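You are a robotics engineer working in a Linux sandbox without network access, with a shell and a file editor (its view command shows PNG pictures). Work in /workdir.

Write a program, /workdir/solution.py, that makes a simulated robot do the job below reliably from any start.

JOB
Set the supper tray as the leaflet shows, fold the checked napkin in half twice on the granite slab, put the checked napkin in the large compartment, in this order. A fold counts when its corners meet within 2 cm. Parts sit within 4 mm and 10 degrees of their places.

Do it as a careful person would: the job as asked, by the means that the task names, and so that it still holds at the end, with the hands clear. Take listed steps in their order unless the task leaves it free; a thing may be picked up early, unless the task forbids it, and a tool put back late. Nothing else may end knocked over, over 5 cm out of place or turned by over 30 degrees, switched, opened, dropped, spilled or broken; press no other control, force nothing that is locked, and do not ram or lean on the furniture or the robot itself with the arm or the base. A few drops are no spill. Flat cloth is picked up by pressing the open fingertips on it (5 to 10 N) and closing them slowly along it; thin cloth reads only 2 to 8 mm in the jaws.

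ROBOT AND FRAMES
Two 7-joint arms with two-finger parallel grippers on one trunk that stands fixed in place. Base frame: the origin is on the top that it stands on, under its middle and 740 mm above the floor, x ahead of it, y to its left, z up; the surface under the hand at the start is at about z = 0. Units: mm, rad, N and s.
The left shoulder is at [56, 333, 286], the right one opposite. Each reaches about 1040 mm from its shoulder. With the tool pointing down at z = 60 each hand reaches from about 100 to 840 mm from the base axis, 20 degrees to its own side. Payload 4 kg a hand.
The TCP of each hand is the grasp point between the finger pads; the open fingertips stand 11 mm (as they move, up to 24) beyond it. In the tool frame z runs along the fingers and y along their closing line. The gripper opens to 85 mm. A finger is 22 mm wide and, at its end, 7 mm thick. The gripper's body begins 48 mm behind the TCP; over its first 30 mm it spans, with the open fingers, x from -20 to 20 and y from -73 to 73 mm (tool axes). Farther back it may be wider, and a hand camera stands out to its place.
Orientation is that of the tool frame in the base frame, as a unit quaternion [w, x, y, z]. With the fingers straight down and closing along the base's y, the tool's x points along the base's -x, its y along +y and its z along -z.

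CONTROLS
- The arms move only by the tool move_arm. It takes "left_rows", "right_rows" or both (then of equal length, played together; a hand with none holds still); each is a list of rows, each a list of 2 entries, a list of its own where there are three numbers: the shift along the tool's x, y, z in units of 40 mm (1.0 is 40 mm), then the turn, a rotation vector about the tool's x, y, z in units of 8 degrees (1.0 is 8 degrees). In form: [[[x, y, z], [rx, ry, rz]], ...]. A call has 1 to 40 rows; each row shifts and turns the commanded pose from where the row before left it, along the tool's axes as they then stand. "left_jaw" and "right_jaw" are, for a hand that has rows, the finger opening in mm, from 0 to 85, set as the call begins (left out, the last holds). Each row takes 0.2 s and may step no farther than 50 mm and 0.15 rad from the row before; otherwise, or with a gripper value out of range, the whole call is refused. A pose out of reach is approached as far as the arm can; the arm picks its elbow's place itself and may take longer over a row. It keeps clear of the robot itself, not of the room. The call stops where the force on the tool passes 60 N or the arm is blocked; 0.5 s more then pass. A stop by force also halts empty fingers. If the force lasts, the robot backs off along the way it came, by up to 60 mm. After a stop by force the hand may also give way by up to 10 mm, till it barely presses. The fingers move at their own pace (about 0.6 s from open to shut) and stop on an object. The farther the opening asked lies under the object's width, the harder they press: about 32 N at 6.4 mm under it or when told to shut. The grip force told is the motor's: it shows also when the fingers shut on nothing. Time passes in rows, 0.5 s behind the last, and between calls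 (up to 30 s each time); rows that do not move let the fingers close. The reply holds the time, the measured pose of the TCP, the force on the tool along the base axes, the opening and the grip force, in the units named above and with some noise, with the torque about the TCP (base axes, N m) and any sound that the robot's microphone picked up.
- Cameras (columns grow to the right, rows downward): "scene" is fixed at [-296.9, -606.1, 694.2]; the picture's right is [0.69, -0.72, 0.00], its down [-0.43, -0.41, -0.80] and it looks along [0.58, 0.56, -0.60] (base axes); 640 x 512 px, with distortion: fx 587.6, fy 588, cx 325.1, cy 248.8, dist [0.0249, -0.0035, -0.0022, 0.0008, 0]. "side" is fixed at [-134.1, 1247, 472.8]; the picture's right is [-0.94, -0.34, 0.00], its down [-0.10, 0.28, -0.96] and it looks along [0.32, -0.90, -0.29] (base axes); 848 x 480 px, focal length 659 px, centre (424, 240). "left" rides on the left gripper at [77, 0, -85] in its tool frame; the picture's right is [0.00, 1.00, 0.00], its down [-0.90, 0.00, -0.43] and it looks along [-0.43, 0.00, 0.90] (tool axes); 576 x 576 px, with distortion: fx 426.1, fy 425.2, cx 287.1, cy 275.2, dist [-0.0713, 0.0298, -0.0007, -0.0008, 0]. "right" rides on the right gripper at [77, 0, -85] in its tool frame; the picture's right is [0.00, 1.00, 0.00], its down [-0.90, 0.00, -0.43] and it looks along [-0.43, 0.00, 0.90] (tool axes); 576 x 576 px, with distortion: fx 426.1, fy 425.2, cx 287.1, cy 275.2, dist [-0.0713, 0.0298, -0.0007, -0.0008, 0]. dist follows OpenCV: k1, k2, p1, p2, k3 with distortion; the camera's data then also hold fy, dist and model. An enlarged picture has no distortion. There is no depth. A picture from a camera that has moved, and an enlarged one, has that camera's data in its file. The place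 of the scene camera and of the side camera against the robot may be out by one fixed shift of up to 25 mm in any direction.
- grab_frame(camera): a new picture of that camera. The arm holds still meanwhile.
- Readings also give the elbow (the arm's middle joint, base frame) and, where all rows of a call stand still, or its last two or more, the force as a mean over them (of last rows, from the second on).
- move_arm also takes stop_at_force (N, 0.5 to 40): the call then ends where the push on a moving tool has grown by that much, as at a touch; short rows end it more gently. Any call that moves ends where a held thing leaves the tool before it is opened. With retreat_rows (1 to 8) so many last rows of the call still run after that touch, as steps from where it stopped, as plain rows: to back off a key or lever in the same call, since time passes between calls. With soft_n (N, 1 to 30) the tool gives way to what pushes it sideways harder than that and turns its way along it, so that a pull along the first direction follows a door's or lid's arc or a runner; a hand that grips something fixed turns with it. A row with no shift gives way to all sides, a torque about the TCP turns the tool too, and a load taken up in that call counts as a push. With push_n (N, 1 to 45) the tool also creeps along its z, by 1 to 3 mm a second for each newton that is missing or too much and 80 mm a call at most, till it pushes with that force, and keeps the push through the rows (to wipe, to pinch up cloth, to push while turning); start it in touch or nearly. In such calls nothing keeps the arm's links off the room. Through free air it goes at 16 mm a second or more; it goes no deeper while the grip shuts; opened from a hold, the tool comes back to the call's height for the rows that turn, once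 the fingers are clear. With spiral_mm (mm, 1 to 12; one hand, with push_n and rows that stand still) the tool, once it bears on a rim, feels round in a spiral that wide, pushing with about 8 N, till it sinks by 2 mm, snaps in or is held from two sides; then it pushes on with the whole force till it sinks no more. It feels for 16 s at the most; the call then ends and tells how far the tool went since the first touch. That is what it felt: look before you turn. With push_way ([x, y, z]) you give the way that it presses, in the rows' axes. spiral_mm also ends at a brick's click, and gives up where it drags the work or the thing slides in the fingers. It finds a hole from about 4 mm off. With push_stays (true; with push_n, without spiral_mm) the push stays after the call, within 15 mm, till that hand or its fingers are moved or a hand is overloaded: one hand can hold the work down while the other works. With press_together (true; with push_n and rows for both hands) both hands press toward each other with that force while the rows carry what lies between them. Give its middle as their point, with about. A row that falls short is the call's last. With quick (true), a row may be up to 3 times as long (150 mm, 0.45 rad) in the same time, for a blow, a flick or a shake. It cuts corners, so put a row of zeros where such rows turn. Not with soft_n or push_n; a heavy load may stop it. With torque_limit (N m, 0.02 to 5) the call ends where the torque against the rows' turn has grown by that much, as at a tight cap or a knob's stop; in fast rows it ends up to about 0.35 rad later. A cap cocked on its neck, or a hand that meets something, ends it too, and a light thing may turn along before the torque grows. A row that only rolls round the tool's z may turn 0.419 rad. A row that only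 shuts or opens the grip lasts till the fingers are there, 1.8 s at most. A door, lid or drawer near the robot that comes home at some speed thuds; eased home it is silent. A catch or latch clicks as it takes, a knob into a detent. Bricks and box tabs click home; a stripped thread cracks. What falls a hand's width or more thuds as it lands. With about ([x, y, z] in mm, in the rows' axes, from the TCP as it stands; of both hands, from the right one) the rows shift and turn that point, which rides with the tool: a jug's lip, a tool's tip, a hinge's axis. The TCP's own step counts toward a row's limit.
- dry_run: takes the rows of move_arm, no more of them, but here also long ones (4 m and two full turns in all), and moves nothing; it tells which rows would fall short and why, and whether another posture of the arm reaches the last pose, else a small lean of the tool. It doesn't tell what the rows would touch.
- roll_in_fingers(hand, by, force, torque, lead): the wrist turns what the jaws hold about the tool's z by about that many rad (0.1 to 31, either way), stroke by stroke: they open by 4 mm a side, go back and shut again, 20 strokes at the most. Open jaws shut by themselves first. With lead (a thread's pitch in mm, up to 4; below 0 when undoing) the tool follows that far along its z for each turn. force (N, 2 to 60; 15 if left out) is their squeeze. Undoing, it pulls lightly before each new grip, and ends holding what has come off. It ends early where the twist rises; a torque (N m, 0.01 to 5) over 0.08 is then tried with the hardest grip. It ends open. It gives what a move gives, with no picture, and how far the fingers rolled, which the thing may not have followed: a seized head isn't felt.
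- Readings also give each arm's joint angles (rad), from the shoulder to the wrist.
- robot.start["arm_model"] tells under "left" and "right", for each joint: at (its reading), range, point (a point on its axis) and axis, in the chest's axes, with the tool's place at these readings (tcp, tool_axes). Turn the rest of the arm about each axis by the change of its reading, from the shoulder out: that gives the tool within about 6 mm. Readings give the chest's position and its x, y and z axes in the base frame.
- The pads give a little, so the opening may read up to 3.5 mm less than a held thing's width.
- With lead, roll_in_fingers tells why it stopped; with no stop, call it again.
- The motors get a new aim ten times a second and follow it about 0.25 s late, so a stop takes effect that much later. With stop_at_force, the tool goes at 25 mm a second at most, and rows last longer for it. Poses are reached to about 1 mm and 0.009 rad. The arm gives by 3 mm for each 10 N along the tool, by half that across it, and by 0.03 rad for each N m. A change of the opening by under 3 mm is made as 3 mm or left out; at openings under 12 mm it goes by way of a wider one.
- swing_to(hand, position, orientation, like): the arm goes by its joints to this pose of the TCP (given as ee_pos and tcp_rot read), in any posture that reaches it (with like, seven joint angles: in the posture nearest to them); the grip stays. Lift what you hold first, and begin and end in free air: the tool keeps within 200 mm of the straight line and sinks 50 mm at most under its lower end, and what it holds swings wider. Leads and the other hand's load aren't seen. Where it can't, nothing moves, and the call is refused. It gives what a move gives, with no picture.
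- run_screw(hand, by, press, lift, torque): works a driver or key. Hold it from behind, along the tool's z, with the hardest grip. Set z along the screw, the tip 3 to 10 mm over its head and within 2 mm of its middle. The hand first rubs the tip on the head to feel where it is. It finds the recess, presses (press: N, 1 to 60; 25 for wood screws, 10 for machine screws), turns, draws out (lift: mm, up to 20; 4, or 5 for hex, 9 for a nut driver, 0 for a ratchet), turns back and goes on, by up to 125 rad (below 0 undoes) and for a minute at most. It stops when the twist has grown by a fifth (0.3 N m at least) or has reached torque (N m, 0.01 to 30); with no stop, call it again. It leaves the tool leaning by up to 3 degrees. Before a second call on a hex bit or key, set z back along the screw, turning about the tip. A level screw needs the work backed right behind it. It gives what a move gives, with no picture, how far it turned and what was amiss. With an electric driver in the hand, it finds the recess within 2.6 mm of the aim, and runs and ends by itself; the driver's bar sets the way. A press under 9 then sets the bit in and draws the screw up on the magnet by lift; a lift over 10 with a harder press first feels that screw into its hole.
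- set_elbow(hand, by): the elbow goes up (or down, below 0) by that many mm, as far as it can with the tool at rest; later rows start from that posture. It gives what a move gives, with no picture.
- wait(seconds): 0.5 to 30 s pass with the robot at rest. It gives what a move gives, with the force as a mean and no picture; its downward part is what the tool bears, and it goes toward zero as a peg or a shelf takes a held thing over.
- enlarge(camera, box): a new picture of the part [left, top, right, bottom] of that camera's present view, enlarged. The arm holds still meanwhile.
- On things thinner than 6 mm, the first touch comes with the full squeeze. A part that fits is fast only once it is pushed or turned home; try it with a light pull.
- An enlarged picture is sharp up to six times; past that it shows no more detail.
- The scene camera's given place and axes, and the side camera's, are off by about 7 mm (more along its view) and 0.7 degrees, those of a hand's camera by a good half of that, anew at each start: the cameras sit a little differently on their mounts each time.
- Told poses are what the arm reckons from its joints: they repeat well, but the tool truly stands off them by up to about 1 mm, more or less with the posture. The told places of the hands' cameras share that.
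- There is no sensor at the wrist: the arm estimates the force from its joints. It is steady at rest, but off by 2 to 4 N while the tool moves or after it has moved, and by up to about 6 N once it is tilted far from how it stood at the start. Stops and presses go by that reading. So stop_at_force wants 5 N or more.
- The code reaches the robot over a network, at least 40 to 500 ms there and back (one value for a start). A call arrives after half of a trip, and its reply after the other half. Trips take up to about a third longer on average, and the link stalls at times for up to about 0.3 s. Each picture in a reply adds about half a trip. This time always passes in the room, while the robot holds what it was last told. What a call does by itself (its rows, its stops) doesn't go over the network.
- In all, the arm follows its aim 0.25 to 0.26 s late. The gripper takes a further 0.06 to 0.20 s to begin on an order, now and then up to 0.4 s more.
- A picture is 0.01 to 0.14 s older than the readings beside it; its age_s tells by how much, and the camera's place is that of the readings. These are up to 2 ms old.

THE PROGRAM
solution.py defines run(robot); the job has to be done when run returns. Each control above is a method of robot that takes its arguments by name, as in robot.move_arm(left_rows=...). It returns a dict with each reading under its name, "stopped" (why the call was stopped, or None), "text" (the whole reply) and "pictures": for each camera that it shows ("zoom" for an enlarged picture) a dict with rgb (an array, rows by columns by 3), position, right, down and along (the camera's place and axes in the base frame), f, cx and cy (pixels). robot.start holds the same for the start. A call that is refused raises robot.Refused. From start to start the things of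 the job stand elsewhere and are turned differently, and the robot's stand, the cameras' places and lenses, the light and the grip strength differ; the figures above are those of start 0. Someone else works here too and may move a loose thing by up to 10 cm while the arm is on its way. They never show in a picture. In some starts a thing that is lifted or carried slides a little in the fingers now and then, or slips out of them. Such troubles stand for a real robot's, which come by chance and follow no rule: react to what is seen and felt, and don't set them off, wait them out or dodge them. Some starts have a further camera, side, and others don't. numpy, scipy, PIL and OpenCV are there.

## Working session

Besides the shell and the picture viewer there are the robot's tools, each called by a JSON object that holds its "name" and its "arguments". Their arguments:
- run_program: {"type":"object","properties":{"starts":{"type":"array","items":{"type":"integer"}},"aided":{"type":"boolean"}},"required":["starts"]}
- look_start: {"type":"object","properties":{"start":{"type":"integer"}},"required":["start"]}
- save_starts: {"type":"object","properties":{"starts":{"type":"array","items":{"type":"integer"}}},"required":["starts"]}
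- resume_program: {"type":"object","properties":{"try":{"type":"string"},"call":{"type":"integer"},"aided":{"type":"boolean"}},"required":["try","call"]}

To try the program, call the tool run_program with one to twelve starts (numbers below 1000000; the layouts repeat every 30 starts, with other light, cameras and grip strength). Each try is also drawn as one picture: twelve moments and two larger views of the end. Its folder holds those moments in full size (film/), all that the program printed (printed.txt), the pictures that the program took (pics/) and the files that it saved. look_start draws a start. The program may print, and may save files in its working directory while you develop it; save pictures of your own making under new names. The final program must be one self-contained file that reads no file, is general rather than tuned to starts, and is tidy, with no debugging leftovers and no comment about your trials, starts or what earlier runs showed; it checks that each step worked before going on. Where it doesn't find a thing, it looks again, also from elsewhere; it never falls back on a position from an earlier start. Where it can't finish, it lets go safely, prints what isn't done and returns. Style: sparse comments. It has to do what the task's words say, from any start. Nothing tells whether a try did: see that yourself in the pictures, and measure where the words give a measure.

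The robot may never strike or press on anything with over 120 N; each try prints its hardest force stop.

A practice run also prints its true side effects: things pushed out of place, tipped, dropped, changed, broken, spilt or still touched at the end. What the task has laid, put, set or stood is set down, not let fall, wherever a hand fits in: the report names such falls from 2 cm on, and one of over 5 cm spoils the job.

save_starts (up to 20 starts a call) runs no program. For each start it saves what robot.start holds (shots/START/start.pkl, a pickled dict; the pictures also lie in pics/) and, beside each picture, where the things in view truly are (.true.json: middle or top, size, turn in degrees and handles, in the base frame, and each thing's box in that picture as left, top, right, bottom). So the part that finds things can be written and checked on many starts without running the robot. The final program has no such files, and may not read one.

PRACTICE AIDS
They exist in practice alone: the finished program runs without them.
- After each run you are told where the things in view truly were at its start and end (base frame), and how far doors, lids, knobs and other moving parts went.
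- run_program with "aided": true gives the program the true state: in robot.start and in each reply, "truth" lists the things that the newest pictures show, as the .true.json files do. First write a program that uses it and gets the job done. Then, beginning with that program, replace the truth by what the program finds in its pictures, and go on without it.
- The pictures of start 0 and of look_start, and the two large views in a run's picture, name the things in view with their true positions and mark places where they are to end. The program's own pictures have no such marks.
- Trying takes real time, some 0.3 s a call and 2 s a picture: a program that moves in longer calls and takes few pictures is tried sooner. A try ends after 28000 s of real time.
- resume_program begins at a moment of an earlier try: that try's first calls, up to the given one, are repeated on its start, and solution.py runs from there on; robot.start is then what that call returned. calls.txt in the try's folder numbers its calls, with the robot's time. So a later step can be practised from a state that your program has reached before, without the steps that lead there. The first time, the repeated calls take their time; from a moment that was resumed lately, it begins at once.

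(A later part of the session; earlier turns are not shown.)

View /workdir/tmp/m1.png

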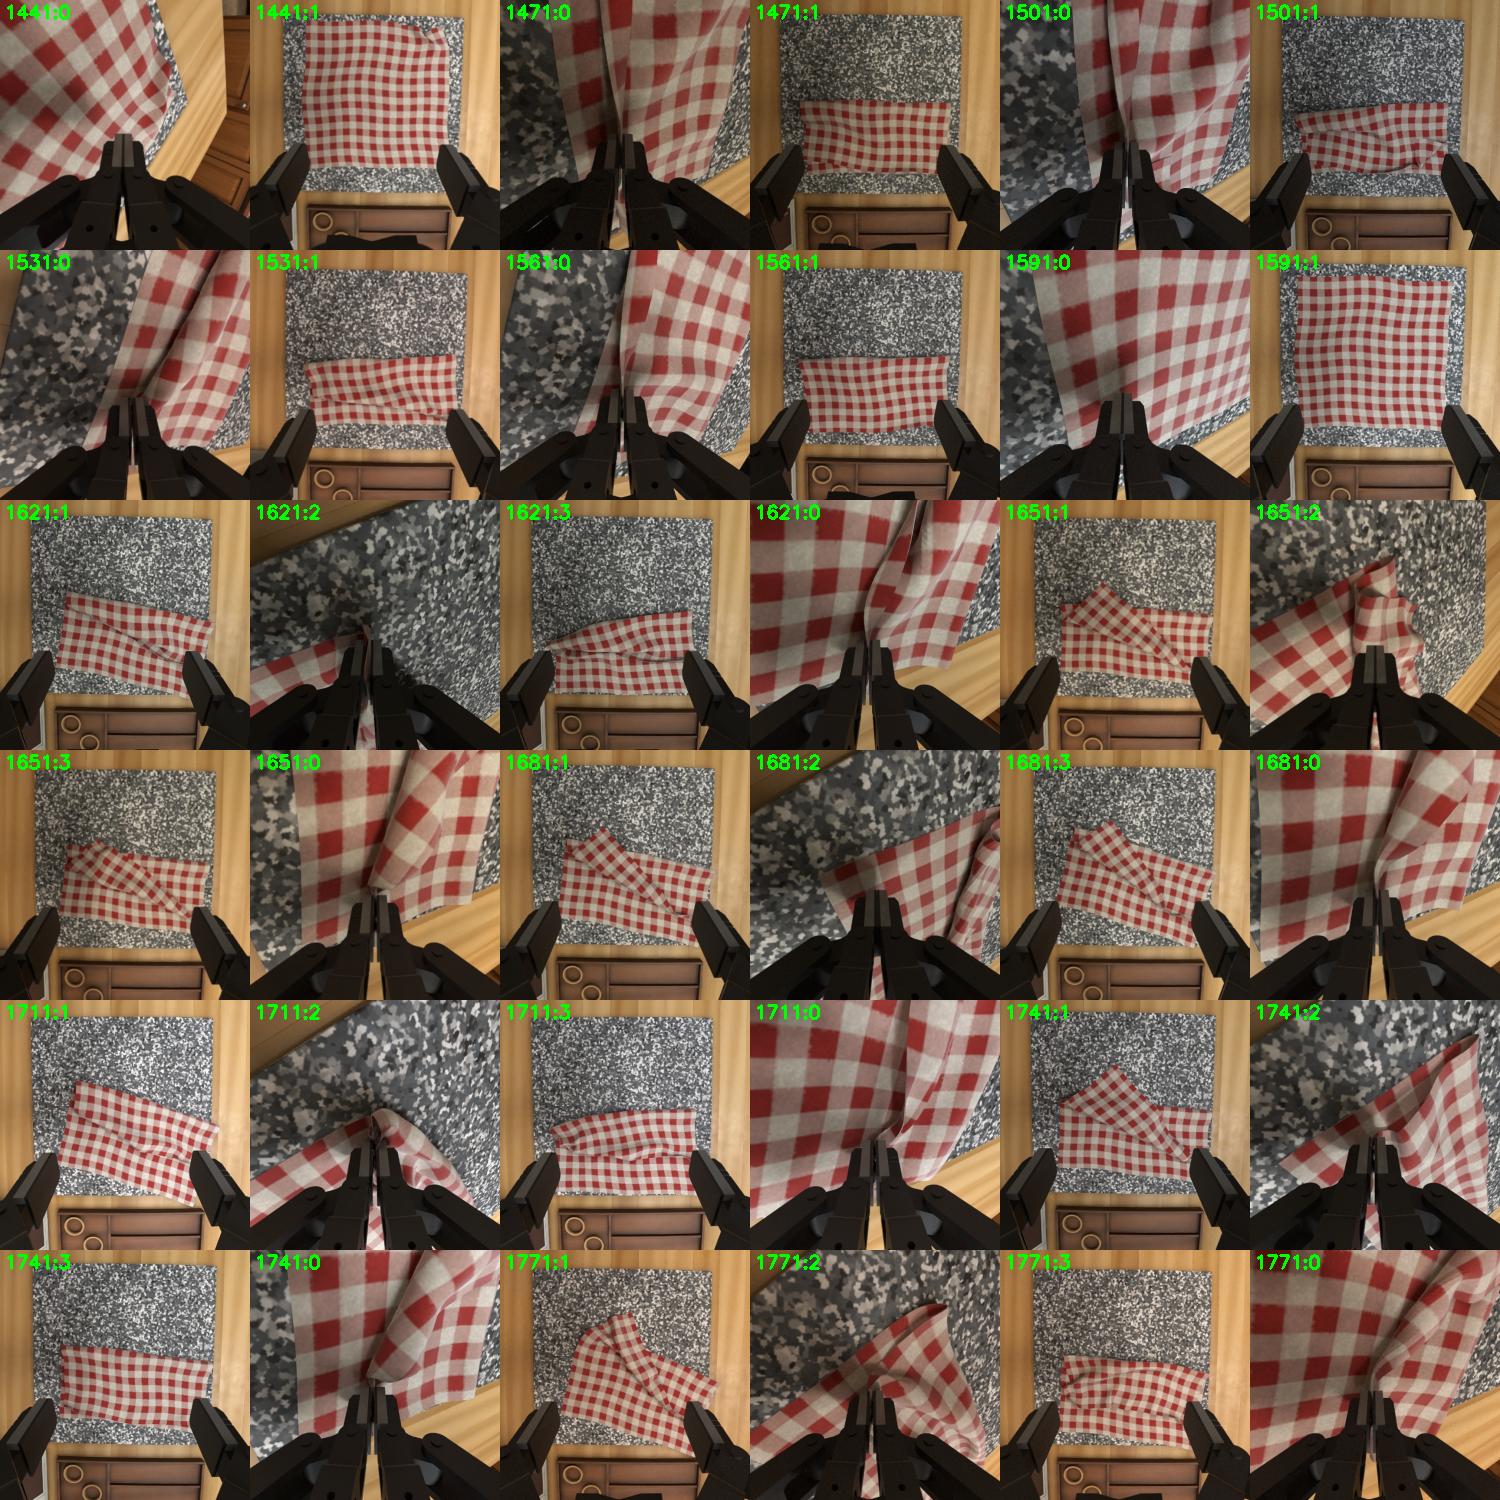

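```bash
cd /workdir; ls; ls dev tmp; cat dev/a_motion.py
```

```text
dev
pics
runs
shots
solution.py
start0
tmp
dev:
a_motion.py
kin_test.py
x1.py
x2.py
x3.py
x4.py
x5.py
x6.py
x7.py
x8.py
x9.py
xl.py
xlib.py

tmp:
log.txt
m1.png
mont.py
runm.py
sum.sh
t.py
tab.py
import cv2
import numpy as np
from scipy import ndimage
from scipy.optimize import least_squares
from scipy.spatial.transform import Rotation

UP = np.array([0.0, 0.0, 1.0])
TOOL_DOWN = np.diag([-1.0, 1.0, -1.0])
STILL = [[0.0, 0.0, 0.0], [0.0, 0.0, 0.0]]
TIP = 24.0  # closed fingertips beyond the TCP


class Trouble(Exception):
    """A step that did not work out."""


def unit(v):
    v = np.asarray(v, float)
    return v / max(np.linalg.norm(v), 1e-9)


def norm(v):
    return float(np.linalg.norm(v))


def at(xy, z):
    return np.array([xy[0], xy[1], z], float)


def heading(v):
    return float(np.degrees(np.arctan2(v[1], v[0])))


def way(degrees):
    return np.array([np.cos(np.radians(degrees)), np.sin(np.radians(degrees)), 0.0])


def wrap(degrees):
    return (degrees + 180.0) % 360.0 - 180.0


def turn(axis, degrees):
    return Rotation.from_rotvec(unit(axis) * np.radians(degrees)).as_matrix()


def tool(yaw, pitch=0.0):
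    """Fingers down with the camera facing `yaw`; pitch swings the fingertips that way."""
    return turn(UP, yaw) @ turn([0, -1, 0], pitch) @ TOOL_DOWN


def reach_of_tips(gap):
    return float(np.interp(gap, [0, 20, 40, 60, 85], [23.7, 23.9, 21.9, 18.5, 10.6]))


def subdivide(pose, poses, step, twist=0.13):
    """The poses with enough others between them to keep each step short."""
    p0, r0 = pose
    out = []
    for p1, r1 in poses:
        rot = Rotation.from_matrix(r0.T @ r1).as_rotvec()
        n = int(max(1, np.ceil(norm(p1 - p0) / step), np.ceil(norm(rot) / twist)))
        between = Rotation.from_rotvec(np.arange(1, n + 1)[:, None] / n * rot).as_matrix()
        out += [(p0 + (p1 - p0) * (i + 1) / n, r0 @ between[i]) for i in range(n)]
        p0, r0 = p1, r1
    return out


class Chain:
    """Kinematics of one arm, for many postures at once."""

    def __init__(self, start, side):
        model = start["arm_model"][side]
        origin, chest = np.array(start["chest position"]), np.array(start["chest axes"])
        self.rest = np.array(model["at"])
        self.limits = np.array(model["range"])
        self.points = np.array(model["point"]) @ chest + origin
        self.axes = np.array([unit(a) for a in model["axis"]]) @ chest
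        self.tcp = np.array(model["tcp"]) @ chest + origin
        self.frame = Rotation.from_matrix((np.array(model["tool_axes"]) @ chest).T).as_matrix()
        self.skews = [np.cross(np.eye(3), a) for a in self.axes]
        self.base = self.points[0]

    def forward(self, q):
        r, t = np.tile(np.eye(3), (len(q), 1, 1)), np.zeros((len(q), 3))
        points, axes = np.zeros((2, len(q), 7, 3))
        for i, k in enumerate(self.skews):
            points[:, i], axes[:, i] = r @ self.points[i] + t, r @ self.axes[i]
            d = (q[:, i] - self.rest[i])[:, None, None]
            r = r @ (np.eye(3) + np.sin(d) * k + (1 - np.cos(d)) * (k @ k))
            t = points[:, i] - r @ self.points[i]
        return r @ self.tcp + t, r @ self.frame, points, axes

    def approach(self, q, pose, rounds):
        """Least joint motion toward a pose, as the arm's own controller goes."""
        for i in range(rounds + 1):
            p, r, points, axes = self.forward(q)
            error = np.hstack([(pose[0] - p) / 300,
                               Rotation.from_matrix(pose[1] @ r.transpose(0, 2, 1)).as_rotvec()])
            if i == rounds:
                return q, np.linalg.norm(error, axis=1) * 300, points
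            jac = np.concatenate([np.cross(axes, p[:, None] - points) / 300, axes], axis=2)
            gram = jac.transpose(0, 2, 1) @ jac + 1e-4 * np.eye(6)
            dq = (jac @ np.linalg.solve(gram, error[..., None]))[..., 0]
            q = q + dq / np.maximum(1, np.abs(dq).max(axis=1, keepdims=True) / 0.4)

    def strain(self, q, miss, points):
        """0 for an easy posture; 1 and more is not to be used."""
        room = np.minimum(q - self.limits[:, 0], self.limits[:, 1] - q)
        room[:, 3] = np.minimum(room[:, 3], (q[:, 3] - 0.25) / 2)
        tight = np.array([0.35, 0.25, 0.35, 0.03, 0.35, 0.08, 0.35])
        easy = np.array([0.9, 0.8, 0.9, 0.14, 0.9, 0.3, 0.8])
        joints = np.clip((easy - room) / (easy - tight), 0, None).max(axis=1)
        elbow = np.clip((520 - points[:, 3, 2]) / 260, 0, None)
        return np.maximum.reduce([joints, elbow, np.clip(miss / 2 - 0.5, 0, None)])

    def postures(self, pose):
        wrist = pose[0] - 310 * pose[1][:, 2] - self.base
        lean = heading(np.cross(self.axes[1], UP))
        q1 = self.rest[0] + np.radians(wrap(heading(wrist) - lean)) * np.sign(self.axes[0, 2])
        seeds = np.array([[q1 + 0.5 * s * k, 0.6, s, 1.6, 0.0, q6, q7] for s, k in
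                          ((0, 0), (0.7, 1), (0.7, -1), (-0.7, 1), (-0.7, -1))
                          for q6 in (0.9, -0.4) for q7 in (-1.5, 1.5)])
        q, miss, points = self.approach(seeds, pose, 22)
        q = np.radians(wrap(np.degrees(q)))
        return q[(self.strain(q, miss, points) < 1) & (q[:, 1] > -0.6)]

    def follow(self, q, poses):
        """The worst strain on the way through the poses, from each posture in q."""
        worst = np.zeros(len(q))
        for pose in poses:
            before = q
            q, miss, points = self.approach(q, pose, 2)
            jump = np.clip(np.abs(q - before).max(axis=1) / 0.35 - 1, 0, None)
            worst = np.maximum.reduce([worst, self.strain(q, miss, points), jump])
            if worst.min() >= 1:
                break
        return worst

    def plan(self, poses, near):
        """The posture from which the poses are followed best, and its strain."""
        q = self.postures(poses[0])
        if not len(q):
            return None, np.inf
        strain = self.follow(q, subdivide(poses[0], poses, 40))
        rank = strain + 0.02 * np.linalg.norm(q - near, axis=1) + 0.08 * np.abs(q[:, 2]) + 9 * (strain >= 1)
        best = int(np.argmin(rank))
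        return q[best], float(strain[best])


class Hand:
    """One arm with its gripper and camera."""

    def __init__(self, robot, readings, side):
        self.robot, self.readings, self.side = robot, readings, side
        self.chain = Chain(robot.start, side)

    def read(self, name):
        return np.array(self.readings[f"{self.side}_{name}"], float)

    @property
    def pose(self):
        w, x, y, z = self.read("tcp_rot")
        return self.read("ee_pos"), Rotation.from_quat([x, y, z, w]).as_matrix()

    @property
    def joints(self):
        return self.read("joint angles")

    @property
    def gap(self):
        return float(self.read("finger_gap"))

    def call(self, control, **arguments):
        reply = getattr(self.robot, control)(**arguments)
        self.readings.update(reply)
        return reply

    def rows(self, rows, jaw=None, **options):
        if jaw is not None:
            options[f"{self.side}_jaw"] = float(np.clip(jaw, 0, 85))
        return self.call("move_arm", **{f"{self.side}_rows": rows}, **options)

    def stay(self, count=1, **options):
        return self.rows([STILL] * count, **options)

    def move(self, poses, step=40.0, settle=0, **options):
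        """Through the poses in straight lines; returns why it was stopped, or None."""
        p0, r0 = self.pose
        rows = []
        for p, r in subdivide((p0, r0), poses, step):
            spin = np.degrees(Rotation.from_matrix(r0.T @ r).as_rotvec())
            rows.append([(r0.T @ (p - p0) / 40).tolist(), (spin / 8).tolist()])
            p0, r0 = p, r
        rows += [STILL] * settle
        for i in range(0, len(rows), 40):
            reply = self.rows(rows[i:i + 40], **options)
            if reply["stopped"]:
                return reply["stopped"]
            if "out of reach" in reply["text"] and norm(self.pose[0] - p0) > 4:
                return "out of reach"
        return None

    def swing(self, pose, q):
        x, y, z, w = Rotation.from_matrix(pose[1]).as_quat()
        return self.call("swing_to", hand=self.side, position=pose[0].tolist(),
                         orientation=[w, x, y, z], like=q.tolist())
```

```bash
cd /workdir; cat dev/xl.py; cat dev/x9.py; cat tmp/runm.py tmp/sum.sh tmp/mont.py
```

```text
import os, time, pickle
np.set_printoptions(precision=1, suppress=True, linewidth=200)
LOG = open('log.txt', 'a')
def log(*a):
    print(*a, file=LOG, flush=True)
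def start_no():
    return int(os.getcwd().split('start')[-1].split('_')[0])
_call = Hand.call
def _logged(self, control, **k):
    t = time.time()
    r = _call(self, control, **k); h = self.side
    if h+'_ee_pos' in r:
        known = ('_ee_pos','_tcp_rot','_ft_force','_torque','_finger_gap','_grasp_force','_joint angles','_elbow','chest','time','joints allow','mean force')
        extra = [l[:200] for l in r['text'].split('\n') if not any(x in l.split(':')[0] for x in known)]
        log('%.1f' % r['time'], control, h, {a: (len(v) if 'rows' in a and not isinstance(v, int) else v) for a, v in k.items() if a not in ('hand','position','orientation','like')}, '->', r[h+'_ee_pos'], 'F', r[h+'_ft_force'], 'gap', r[h+'_finger_gap'], r[h+'_grasp_force'], 'q', np.round(r[h+'_joint angles'], 2).tolist(), extra or '', 'real %.1f' % (time.time()-t))
    return r
Hand.call = _logged
def truth(H, name):
    for t in H.readings.get('truth', []):
        if t['name'] == name: return t
def zoom_at(H, cam, P, size):
    c = H.robot.start['pictures'][cam]
    d = np.array(P, float) - c['position']; z = d @ c['along']
    u, v = c['cx'] + c['f']*(d @ c['right'])/z, c['cy'] + c['f']*(d @ c['down'])/z
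    h, w = c['rgb'].shape[:2]; a = min(w/2, size/2*c['f']/z); b = a*h/w
    u = np.clip(u, a, w-a); v = np.clip(v, b, h-b)
    return H.call('enlarge', camera=cam, box=[int(x) for x in (u-a, v-b, u+a, v+b)])['pictures']['zoom']
def pic(H, cam=None):
    return H.call('grab_frame', camera=cam or H.side)['pictures'][cam or H.side]
def nap(H, tag=''):
    t = truth(H, 'checked napkin')
    s = 'NAP %s %s top %s open %s' % (tag, np.array(t['own_corners']).astype(int).tolist(), t['top_z'], t['lies_open'])
    log(s)
    return np.array(t['own_corners'])
def goto(H, poses, jaw=None, safe=170):
    p, r = H.pose
    if p[2] < safe - 5: H.move([(at(p, safe), r)], jaw=jaw)
    first = (at(poses[0][0], max(safe, poses[0][0][2])), poses[0][1])
    q, s = H.chain.plan([first] + poses, H.joints)
    log('plan strain', s)
    direct = H.chain.follow(H.joints[None], subdivide(H.pose, [first] + poses, 40))[0]
    if direct < min(s + 0.2, 0.9):
        H.move([first], jaw=jaw)
    else:
        H.swing(first, q)
        if jaw is not None: H.stay(1, jaw=jaw)
def best(H, options):
    res = [(H.chain.plan(o, H.joints)[1] + c, i) for i, (c, o) in enumerate(options)]
    log('options', [round(r[0], 2) for r in res])
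    return min(res)[1]
def arc(g, e, Hh, R0, R1, n=16, z0=9.5, zend=20, shape=1.0):
    g = at(g, z0); e = at(e, z0); rv = Rotation.from_matrix(R1 @ R0.T).as_rotvec()
    out = []
    for i in range(1, n+1):
        s = i/n; u = (1-np.cos(np.pi*s))/2
        R = Rotation.from_rotvec(rv*s).as_matrix() @ R0
        out.append((g + (e-g)*u + UP*(Hh*abs(np.sin(np.pi*s))**shape + (zend-z0)*s) - TIP*R[:, 2], R))
    return out
def pinch(H, g, R, jaw=36, force=7, z=9.5):
    p = at(g, z) - reach_of_tips(jaw)*R[:, 2]
    H.move([(p + 40*UP, R)], jaw=jaw)
    H.move([(p + 2*UP, R)], step=20)
    H.stay(2, push_n=force)
    H.stay(2, push_n=force, jaw=0)
    log('pinched', H.gap)
def overview(H, mid, tag, z=300):
    opts = [(0.002*abs(y), [(at(mid, z) + 100*way(y)*0.35, tool(y, -22))]) for y in (0, 90, -90, 180)]
    o = opts[best(H, opts)][1]
    goto(H, o, jaw=85)
    pic(H)
    return nap(H, tag)
def inward(H, g, R):
    """lean the tool as much as the reach asks"""
    d = at(g, 0) - at(H.chain.base, 0); r = norm(d)
    ax = np.cross(UP, unit(d))
    if r < 265: return turn(ax, np.degrees(np.arcsin((265-r)/330))) @ R
    if r > 690: return turn(ax, -np.degrees(np.arcsin((r-690)/330))) @ R
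    return R
def carry(H, g, e, close_dir, Hh, tilt, jaw=36, z=9.5, zend=22, spin=0, mid=None, force=7, shots=(), shape=1.0, opening=22):
    ax = np.cross(UP, unit(at(e, 0) - at(g, 0)))
    opts = []
    for t in (tilt, tilt*0.7, tilt*0.4, 0):
        for yaw in (close_dir + 90, close_dir - 90):
            R0 = inward(H, g, tool(yaw)); R1 = inward(H, e, turn(ax, t) @ tool(yaw + spin))
            opts.append((0.02*(tilt - t), [(at(g, z) - TIP*R0[:, 2], R0)] + arc(g, e, Hh, R0, R1, z0=z, zend=zend, shape=shape)))
    W = opts[best(H, opts)][1]
    goto(H, W, jaw=jaw, safe=130)
    pinch(H, g, W[0][1], jaw, force, z)
    if 'grip' in shots: pic(H)
    H.move(W[1:9])
    if 'mid' in shots: zoom_at(H, 'scene', mid + 40*UP, 560); nap(H, 'mid')
    H.move(W[9:])
    if 'end' in shots: pic(H); nap(H, 'end')
    H.stay(1, jaw=opening)
    p, R = H.pose
    H.move([(p - 25*R[:, 2], R), (p - 25*R[:, 2] + 70*UP, R)], step=25)
def profile(g, e, R0, pts, z0=9.5):
    """pts: (distance along (negative: from the end), height, tilt)"""
    g = at(g, z0); e = at(e, z0); d = unit(e-g); L = norm(e-g); ax = np.cross(UP, d)
    out = []
    for s, h, t in pts:
        R = turn(ax, t) @ R0
        out.append((g + d*(s if s < 1000 - 500 else L + s - 1000) + UP*h - TIP*R[:, 2], R))
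    return out
def run_profile(H, g, e, close_dir, pts, jaw=36, z=9.5, force=7, mid=None, shots=(), opening=22, step=30):
    opts = [(0, profile(g, e, inward(H, g, tool(yaw)), [(0, 0, 0)] + pts, z)) for yaw in (close_dir+90, close_dir-90)]
    W = opts[best(H, opts)][1]
    goto(H, W, jaw=jaw, safe=130)
    pinch(H, g, W[0][1], jaw, force, z)
    k = 1
    for i in list(shots) + [len(W)-1]:
        if i >= k: H.move(W[k:i+1], step=step)
        k = i+1
        if i in shots: zoom_at(H, 'scene', mid + 40*UP, 520); nap(H, 'mid')
    H.stay(1, jaw=opening)
    p, R = H.pose
    H.move([(p - 25*R[:, 2], R), (p - 25*R[:, 2] + 70*UP, R)], step=25)
def roll_poses(K1, u, v, L, G, phi0, phi1, h, tilt, flip, z0=9.5, zend=10, over=0):
    """fold line: first parallel at phi1, then pivots about the side edge's middle"""
    n = lambda f: np.sin(np.radians(f))*u + np.cos(np.radians(f))*v
    g = at(K1, z0) + G[0]*u + G[1]*v
    dist = lambda f: 2*((L/2 - G[1])*np.cos(np.radians(f)) - G[0]*np.sin(np.radians(f)))
    def pose(d, f, hh, t, hd):
        c = n(hd); R = turn(np.cross(UP, c), t) @ tool(heading(c) + flip)
        return (g + d*n(f) + hh*UP - TIP*R[:, 2], R)
    D = dist(phi1); out = [pose(0, phi0, 0, 0, phi0)]
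    hh = min(h, 45)
    out.append(pose(hh*0.3, phi0, hh*0.6, tilt*0.6, phi0))
    out.append(pose(hh*0.9, (phi0+phi1)/2, hh, tilt, phi1))
    out.append(pose(D*0.6, phi1, h, tilt, 2*phi1 - phi0))
    out.append(pose(D - h*h/D, phi1, h, tilt, 2*phi1 - phi0))
    for s in np.linspace(0, 1, 7)[1:]:
        f = phi1*(1-s); hs = h if s < 0.8 else (h*0.75 if s < 0.9 else zend)
        out.append(pose(dist(f) - hs*hs/dist(f) + over*s, f, hs, tilt, 2*f - phi0))
    return out
def local(C, K1, u, v):
    return [[int(round((c-K1) @ u)), int(round((c-K1) @ v)), int(c[2])] for c in C]
def roll2(K1, u, v, L, G, phi1, h, tilt, flip, k=1.0, turn_at=1.0, z0=9.5, zend=12, over=0, rise=45):
    """G heads off at phi1 till turn_at of the way, then the fold line comes round to square"""
    n = lambda f: np.sin(np.radians(f))*u + np.cos(np.radians(f))*v
    g = at(K1, z0) + G[0]*u + G[1]*v
    dist = lambda f: 2*((L/2 - G[1])*np.cos(np.radians(f)) - G[0]*np.sin(np.radians(f)))
    def pose(d, f, hh, t):
        c = n(k*f); R = turn(np.cross(UP, c), t) @ tool(heading(c) + flip)
        return (g + d*n(f) + hh*UP - TIP*R[:, 2], R)
    D = dist(phi1)*turn_at; D0 = dist(0) + over
    out = [pose(0, 0, 0, 0), pose(rise*0.3, 0, rise*0.6, tilt*0.6), pose(rise*0.9, phi1/2, rise, tilt), pose(max(D, 60), phi1, (h+rise)/2, tilt)]
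    for s in np.linspace(0, 1, 7)[1:]:
        f = phi1*(1-s); hs = h if s < 0.9 else zend
        out.append(pose(max(D, 60) + (D0 - max(D, 60))*s, f, hs, tilt))
    return out
def wipe(H, p, q, force=4, yaw=None):
    opts = [(0, [(at(p, 36), tool(y)), (at(q, 36), tool(y))]) for y in (heading(q-p) + 90, heading(q-p) - 90, heading(q-p), heading(q-p)+180)]
    W = opts[best(H, opts)][1]; R = W[0][1]
    goto(H, W, jaw=0, safe=100)
    H.move([(at(p, 40), R)], step=25)
    H.stay(2, push_n=force)
    z = H.pose[0][2]
    H.move([(at(q, z), R)], step=8, push_n=force)
    H.move([(at(H.pose[0], 100), R)], step=25)
def release(H, opening=22):
    H.stay(1, jaw=opening)
    p, R = H.pose
    H.move([(p + 8*UP - 12*R[:, 2], R), (p - 25*R[:, 2] + 70*UP, R)], step=25)
def track(pts, flip, z0=9.5):
    """pts: (fingertip xy, height, closing heading, tilt)"""
    out = []
    for p, h, hd, t in pts:
        R = turn(np.cross(UP, way(hd)), t) @ tool(hd + flip)
        out.append((at(p, z0 + h) - TIP*R[:, 2], R))
    return out
def do(H, pts, jaw=36, z=9.5, force=7, stops=(), cb=None, step=25, flips=(90, -90)):
    opts = [(0, track(pts, f)) for f in flips]
    W = opts[best(H, opts)][1]
    goto(H, W, jaw=jaw, safe=130)
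    pinch(H, pts[0][0], W[0][1], jaw, force, z)
    k = 1
    for i in list(stops) + [len(W)-1]:
        if i >= k: H.move(W[k:i+1], step=step)
        k = i+1
        if cb: cb(i)
    release(H)
class Frame:
    def __init__(s, H, K1, K2, v, order): s.H, s.K1, s.u, s.v, s.order = H, at(K1, 0), unit(at(K2-K1, 0)), v, order
    def P(s, a, b): return s.K1 + a*s.u + b*s.v
    def n(s, f): return np.sin(np.radians(f))*s.u + np.cos(np.radians(f))*s.v
    def hd(s, f): return heading(s.n(f))
    def note(s, tag):
        t = truth(s.H, 'checked napkin'); c = np.array(t['own_corners'])[s.order]
        L = np.array(local(c, s.K1, s.u, s.v))
        log('LOC', tag, L.tolist(), t['top_z'], t['lies_open'], 'K1-K3', (L[0]-L[2])[:2], 'K2-K4', (L[1]-L[3])[:2]); return c
VAR = [('roll', 75, 24, 20, 2, 0), ('roll', 90, 22, 20, 2, 0), ('roll', 105, 20, 20, 2, 0), ('roll', 60, 26, 20, 2, -25), ('roll', 75, 24, 20, 2, -25), ('roll', 90, 22, 20, 2.5, 0),
       ('two', 35, 0, 30, 50), ('two', 35, 0, 55, 50), ('two', 35, -10, 45, 90), ('two', 50, 0, 45, 30), ('two', 35, 0, 80, 90), ('two', 50, 0, 60, 60)]
def plan1(F, var):
    L = 323; a = var[1]; tilt = 45
    g = F.P(a, 13); end = F.P(a - (28 if a < 70 else 15), L - 22 - 31)
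    if var[0] == 'roll':
        _, a, phi1, h, k, last = var
        D = 2*((L/2 - 33)*np.cos(np.radians(phi1)) - a*np.sin(np.radians(phi1))); D0 = norm(end - g); f0 = np.degrees(np.arctan2((end-g) @ F.u, (end-g) @ F.v))
        pts = [(g, 0, F.hd(0), 0), (g + 13*F.n(0), 27, F.hd(k*phi1*0.3), 27), (g + 40*F.n(phi1/2), 45, F.hd(k*phi1*0.7), tilt), (g + D*F.n(phi1), 30, F.hd(k*phi1), tilt)]
        for s in np.linspace(0, 1, 7)[1:]:
            f = phi1 + (f0-phi1)*s
            pts.append((g + (D + (D0-D)*s)*F.n(f), h if s < 0.9 else 12, F.hd(k*phi1*(1-s) + last*s), min(tilt, 30 + 45*(1-s))))
    else:
        _, a, phi1, h, h2 = var
        pts = [(g, 0, F.hd(0), 0), (g + 13*F.n(0), 27, F.hd(0), 27), (g + 40*F.n(phi1), 45, F.hd(0), tilt), (g + 130*F.n(phi1), h, F.hd(0), tilt), (end - 50*F.v, h*0.8, F.hd(0), 36), (end, 12, F.hd(0), 28)]
    return pts
def run(robot):
    H = Hand(robot, dict(robot.start), 'right'); s = start_no()
    NL, NR, FR, FL = C = np.array([[209, -634, 9], [202, -958, 9], [525, -972, 9], [532, -648, 9.]]); mid = C.mean(0)
    var = VAR[(s//30) % 12]; log('variant', var)
    F = Frame(H, NR, FR, np.cross(UP, unit(FR-NR)), [1, 2, 0, 3])
    do(H, plan1(F, var), cb=lambda i: (pic(H), F.note('held')))
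    overview(H, mid, 'one'); K1, K2, K3, K4 = F.note('one')
    if var[0] == 'two':
        d = unit(at(K4-K2, 0)); hd = heading(d); h = var[4]
        g = K2 + 20*d; e = K4 - 24*d - 36*d
        D = norm(at(e-g, 0))
        pts = [(g, 0, hd, 0), (g + 13*d, 27, hd, 27), (g + 45*d, 45, hd, 40), (g + D/2*d, h, hd, 40), (e - 45*d, h*0.75, hd, 30), (e, 14, hd, 25)]
        do(H, pts, jaw=50, cb=lambda i: (pic(H), F.note('held')))
        overview(H, mid, 'two'); F.note('two')
import sys,glob; sys.path.insert(0,'/workdir/tmp')
from mont import mont
import cv2
# usage: runm.py run starts(comma) indices(comma) size
run,starts,idx,size=sys.argv[1],sys.argv[2].split(','),[int(i) for i in sys.argv[3].split(',')],int(sys.argv[4])
cols=int(sys.argv[5]) if len(sys.argv)>5 else len(idx)
fs=[];L=[]
for s in starts:
    g=sorted(f for f in glob.glob(f'/workdir/runs/{run}_start{s}/pics/*.png') if '/000_' not in f)
    for i in idx:
        try: im=cv2.imread(g[i])
        except IndexError: im=cv2.imread(g[-1])*0
        fs.append(cv2.resize(im,(size,size*im.shape[0]//im.shape[1]),interpolation=cv2.INTER_AREA)); L.append(f'{s}:{i}')
mont(fs,'/workdir/tmp/m1.png',cols,1.0,L)
#!/bin/bash
# sum.sh RUN
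for d in $(ls -d /workdir/runs/$1_start* | sort -t t -k3 -V); do echo "== ${d##*start}"; grep -E "^variant|^pinched|^LOC|^ERR|stopped|reach,|Trace|Error" $d/log.txt | sed -E 's/^[0-9.]+ move_arm.*\[.(stopped|right hand|left hand)/\1/' | cut -c1-${2:-160}; done
import sys,cv2,numpy as np
def mont(files,out,cols,scale=1.0,labels=None):
    ims=[cv2.imread(f) if isinstance(f,str) else f for f in files]
    ims=[cv2.resize(i,None,fx=scale,fy=scale,interpolation=cv2.INTER_AREA if scale<1 else cv2.INTER_CUBIC) for i in ims]
    h=max(i.shape[0] for i in ims);w=max(i.shape[1] for i in ims)
    rows=(len(ims)+cols-1)//cols
    M=np.zeros((rows*h,cols*w,3),np.uint8)
    for k,i in enumerate(ims):
        i=i.copy()
        if labels: cv2.putText(i,str(labels[k]),(4,18),0,0.6,(0,255,0),2)
        M[k//cols*h:k//cols*h+i.shape[0],k%cols*w:k%cols*w+i.shape[1]]=i
    cv2.imwrite(out,M)
if __name__=='__main__':
    out,cols,scale=sys.argv[1],int(sys.argv[2]),float(sys.argv[3])
    fs=sys.argv[4:]
    mont(fs,out,cols,scale,[f.split('/')[-1][:-4] for f in fs])
```

View /workdir/start0/pics/000_scene.png

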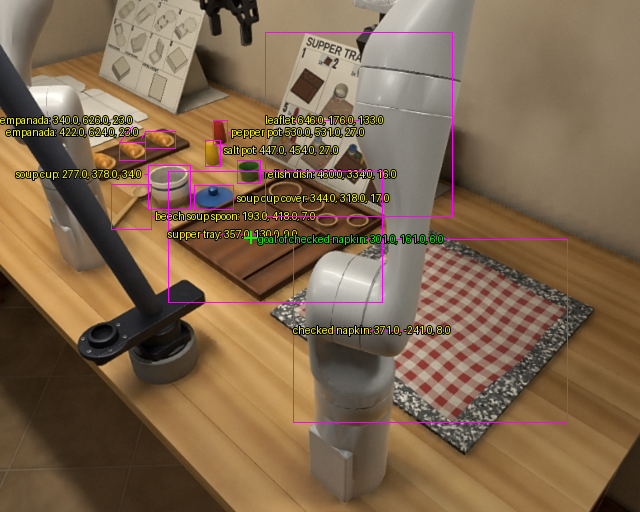

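```bash
cd /workdir; ls runs | head -150 | tr '\n' ' '; ls runs/003_start0/pics; cat shots/0/pics/000_right.true.json | head -c 3000; cat runs/012_start1561/printed.txt | head -30
```

```text
003_start0 004_start3 005_start12 005_start3 005_start33 005_start35 005_start4 005_start5 006_start12 006_start3 006_start33 006_start35 006_start4 006_start5 007_start27 007_start29 007_start3 007_start33 007_start34 007_start35 007_start4 007_start5 008_start3 008_start33 008_start34 008_start35 008_start4 008_start5 009_start304 009_start334 009_start364 009_start394 009_start424 009_start454 009_start484 009_start514 009_start544 009_start574 010_start366 010_start396 010_start426 010_start456 010_start486 010_start516 010_start546 010_start576 010_start606 010_start636 010_start666 010_start696 011_start1021 011_start1051 011_start1081 011_start1111 011_start1141 011_start1171 011_start901 011_start931 011_start961 011_start991 012_start1441 012_start1471 012_start1501 012_start1531 012_start1561 012_start1591 012_start1621 012_start1651 012_start1681 012_start1711 012_start1741 012_start1771 000_left.json
000_left.png
000_right.json
000_right.png
000_scene.json
000_scene.png
000_side.json
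000_side.png
002_left.json
002_left.png
003_zoom.json
003_zoom.png
004_zoom.json
004_zoom.png
005_zoom.json
005_zoom.png
006_zoom.json
006_zoom.png
008_left.json
008_left.png
011_left.json
011_left.png
013_right.json
013_right.png
{"time_s": 0.0, "things": [{"name": "soup cup", "centre": [277.0, 378.0, 34.0], "size": [82.0, 82.0, 68.0], "yaw": -109.0, "tilt": 0, "foot_top_z": [0.0, 68.0]}, {"name": "soup cup cover", "centre": [344.0, 318.0, 17.0], "size": [84.0, 84.0, 34.0], "yaw": -93.0, "tilt": 0, "foot_top_z": [0.0, 34.0]}, {"name": "salt pot", "centre": [447.0, 454.0, 27.0], "size": [33.0, 32.0, 54.0], "yaw": 125.0, "tilt": 0, "foot_top_z": [0.0, 54.0]}, {"name": "pepper pot", "centre": [530.0, 531.0, 27.0], "size": [33.0, 32.0, 54.0], "yaw": -140.0, "tilt": 0, "foot_top_z": [0.0, 54.0]}, {"name": "relish dish", "centre": [460.0, 334.0, 16.0], "size": [52.0, 52.0, 32.0], "yaw": -91.0, "tilt": 0, "foot_top_z": [0.0, 32.0]}, {"name": "beech soup spoon", "centre": [193.0, 418.0, 7.0], "size": [40.0, 173.0, 13.0], "yaw": -59.0, "tilt": 0, "foot_top_z": [0.0, 13.0]}, {"name": "checked napkin", "centre": [371.0, -241.0, 8.0], "corners": [[202.0, -392.0, 9.0], [525.0, -406.0, 9.0], [532.0, -82.0, 9.0], [209.0, -69.0, 9.0]], "top_z": 11.0, "own_corners": [[209.0, -69.0, 9.0], [202.0, -392.0, 9.0], [525.0, -406.0, 9.0], [532.0, -82.0, 9.0]], "lies_open": 1.0, "box": [-22, -34, 284, 252]}, {"name": "granite slab", "top": [371.0, -240.0, 8.0], "size": [386.0, 386.0], "yaw": -91.0}, {"name": "large compartment", "top": [301.0, 161.0, 6.0], "size": [204.0, 200.0], "yaw": -91.0}, {"name": "leaflet", "centre": [646.0, 176.0, 133.0], "size": [420.0, 193.0, 265.0], "yaw": -91.0, "tilt": 0, "foot_top_z": [0.0, 265.0], "box": [319, 258, 595, 583]}, {"name": "supper tray", "centre": [357.0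, 130.0, 9.0], "size": [280.0, 330.0, 18.0], "yaw": -91.0, "tilt": 0, "foot_top_z": [0.0, 18.0], "box": [350, -33, 595, 241]}, {"name": "empanada", "centre": [422.0, 624.0, 23.0], "size": [94.0, 47.0, 23.0], "yaw": -88.0, "tilt": 0, "foot_top_z": [12.0, 35.0]}, {"name": "empanada", "centre": [340.0, 626.0, 23.0], "size": [94.0, 47.0, 23.0], "yaw": -97.0, "tilt": 0, "foot_top_z": [12.0, 35.0]}]}
```

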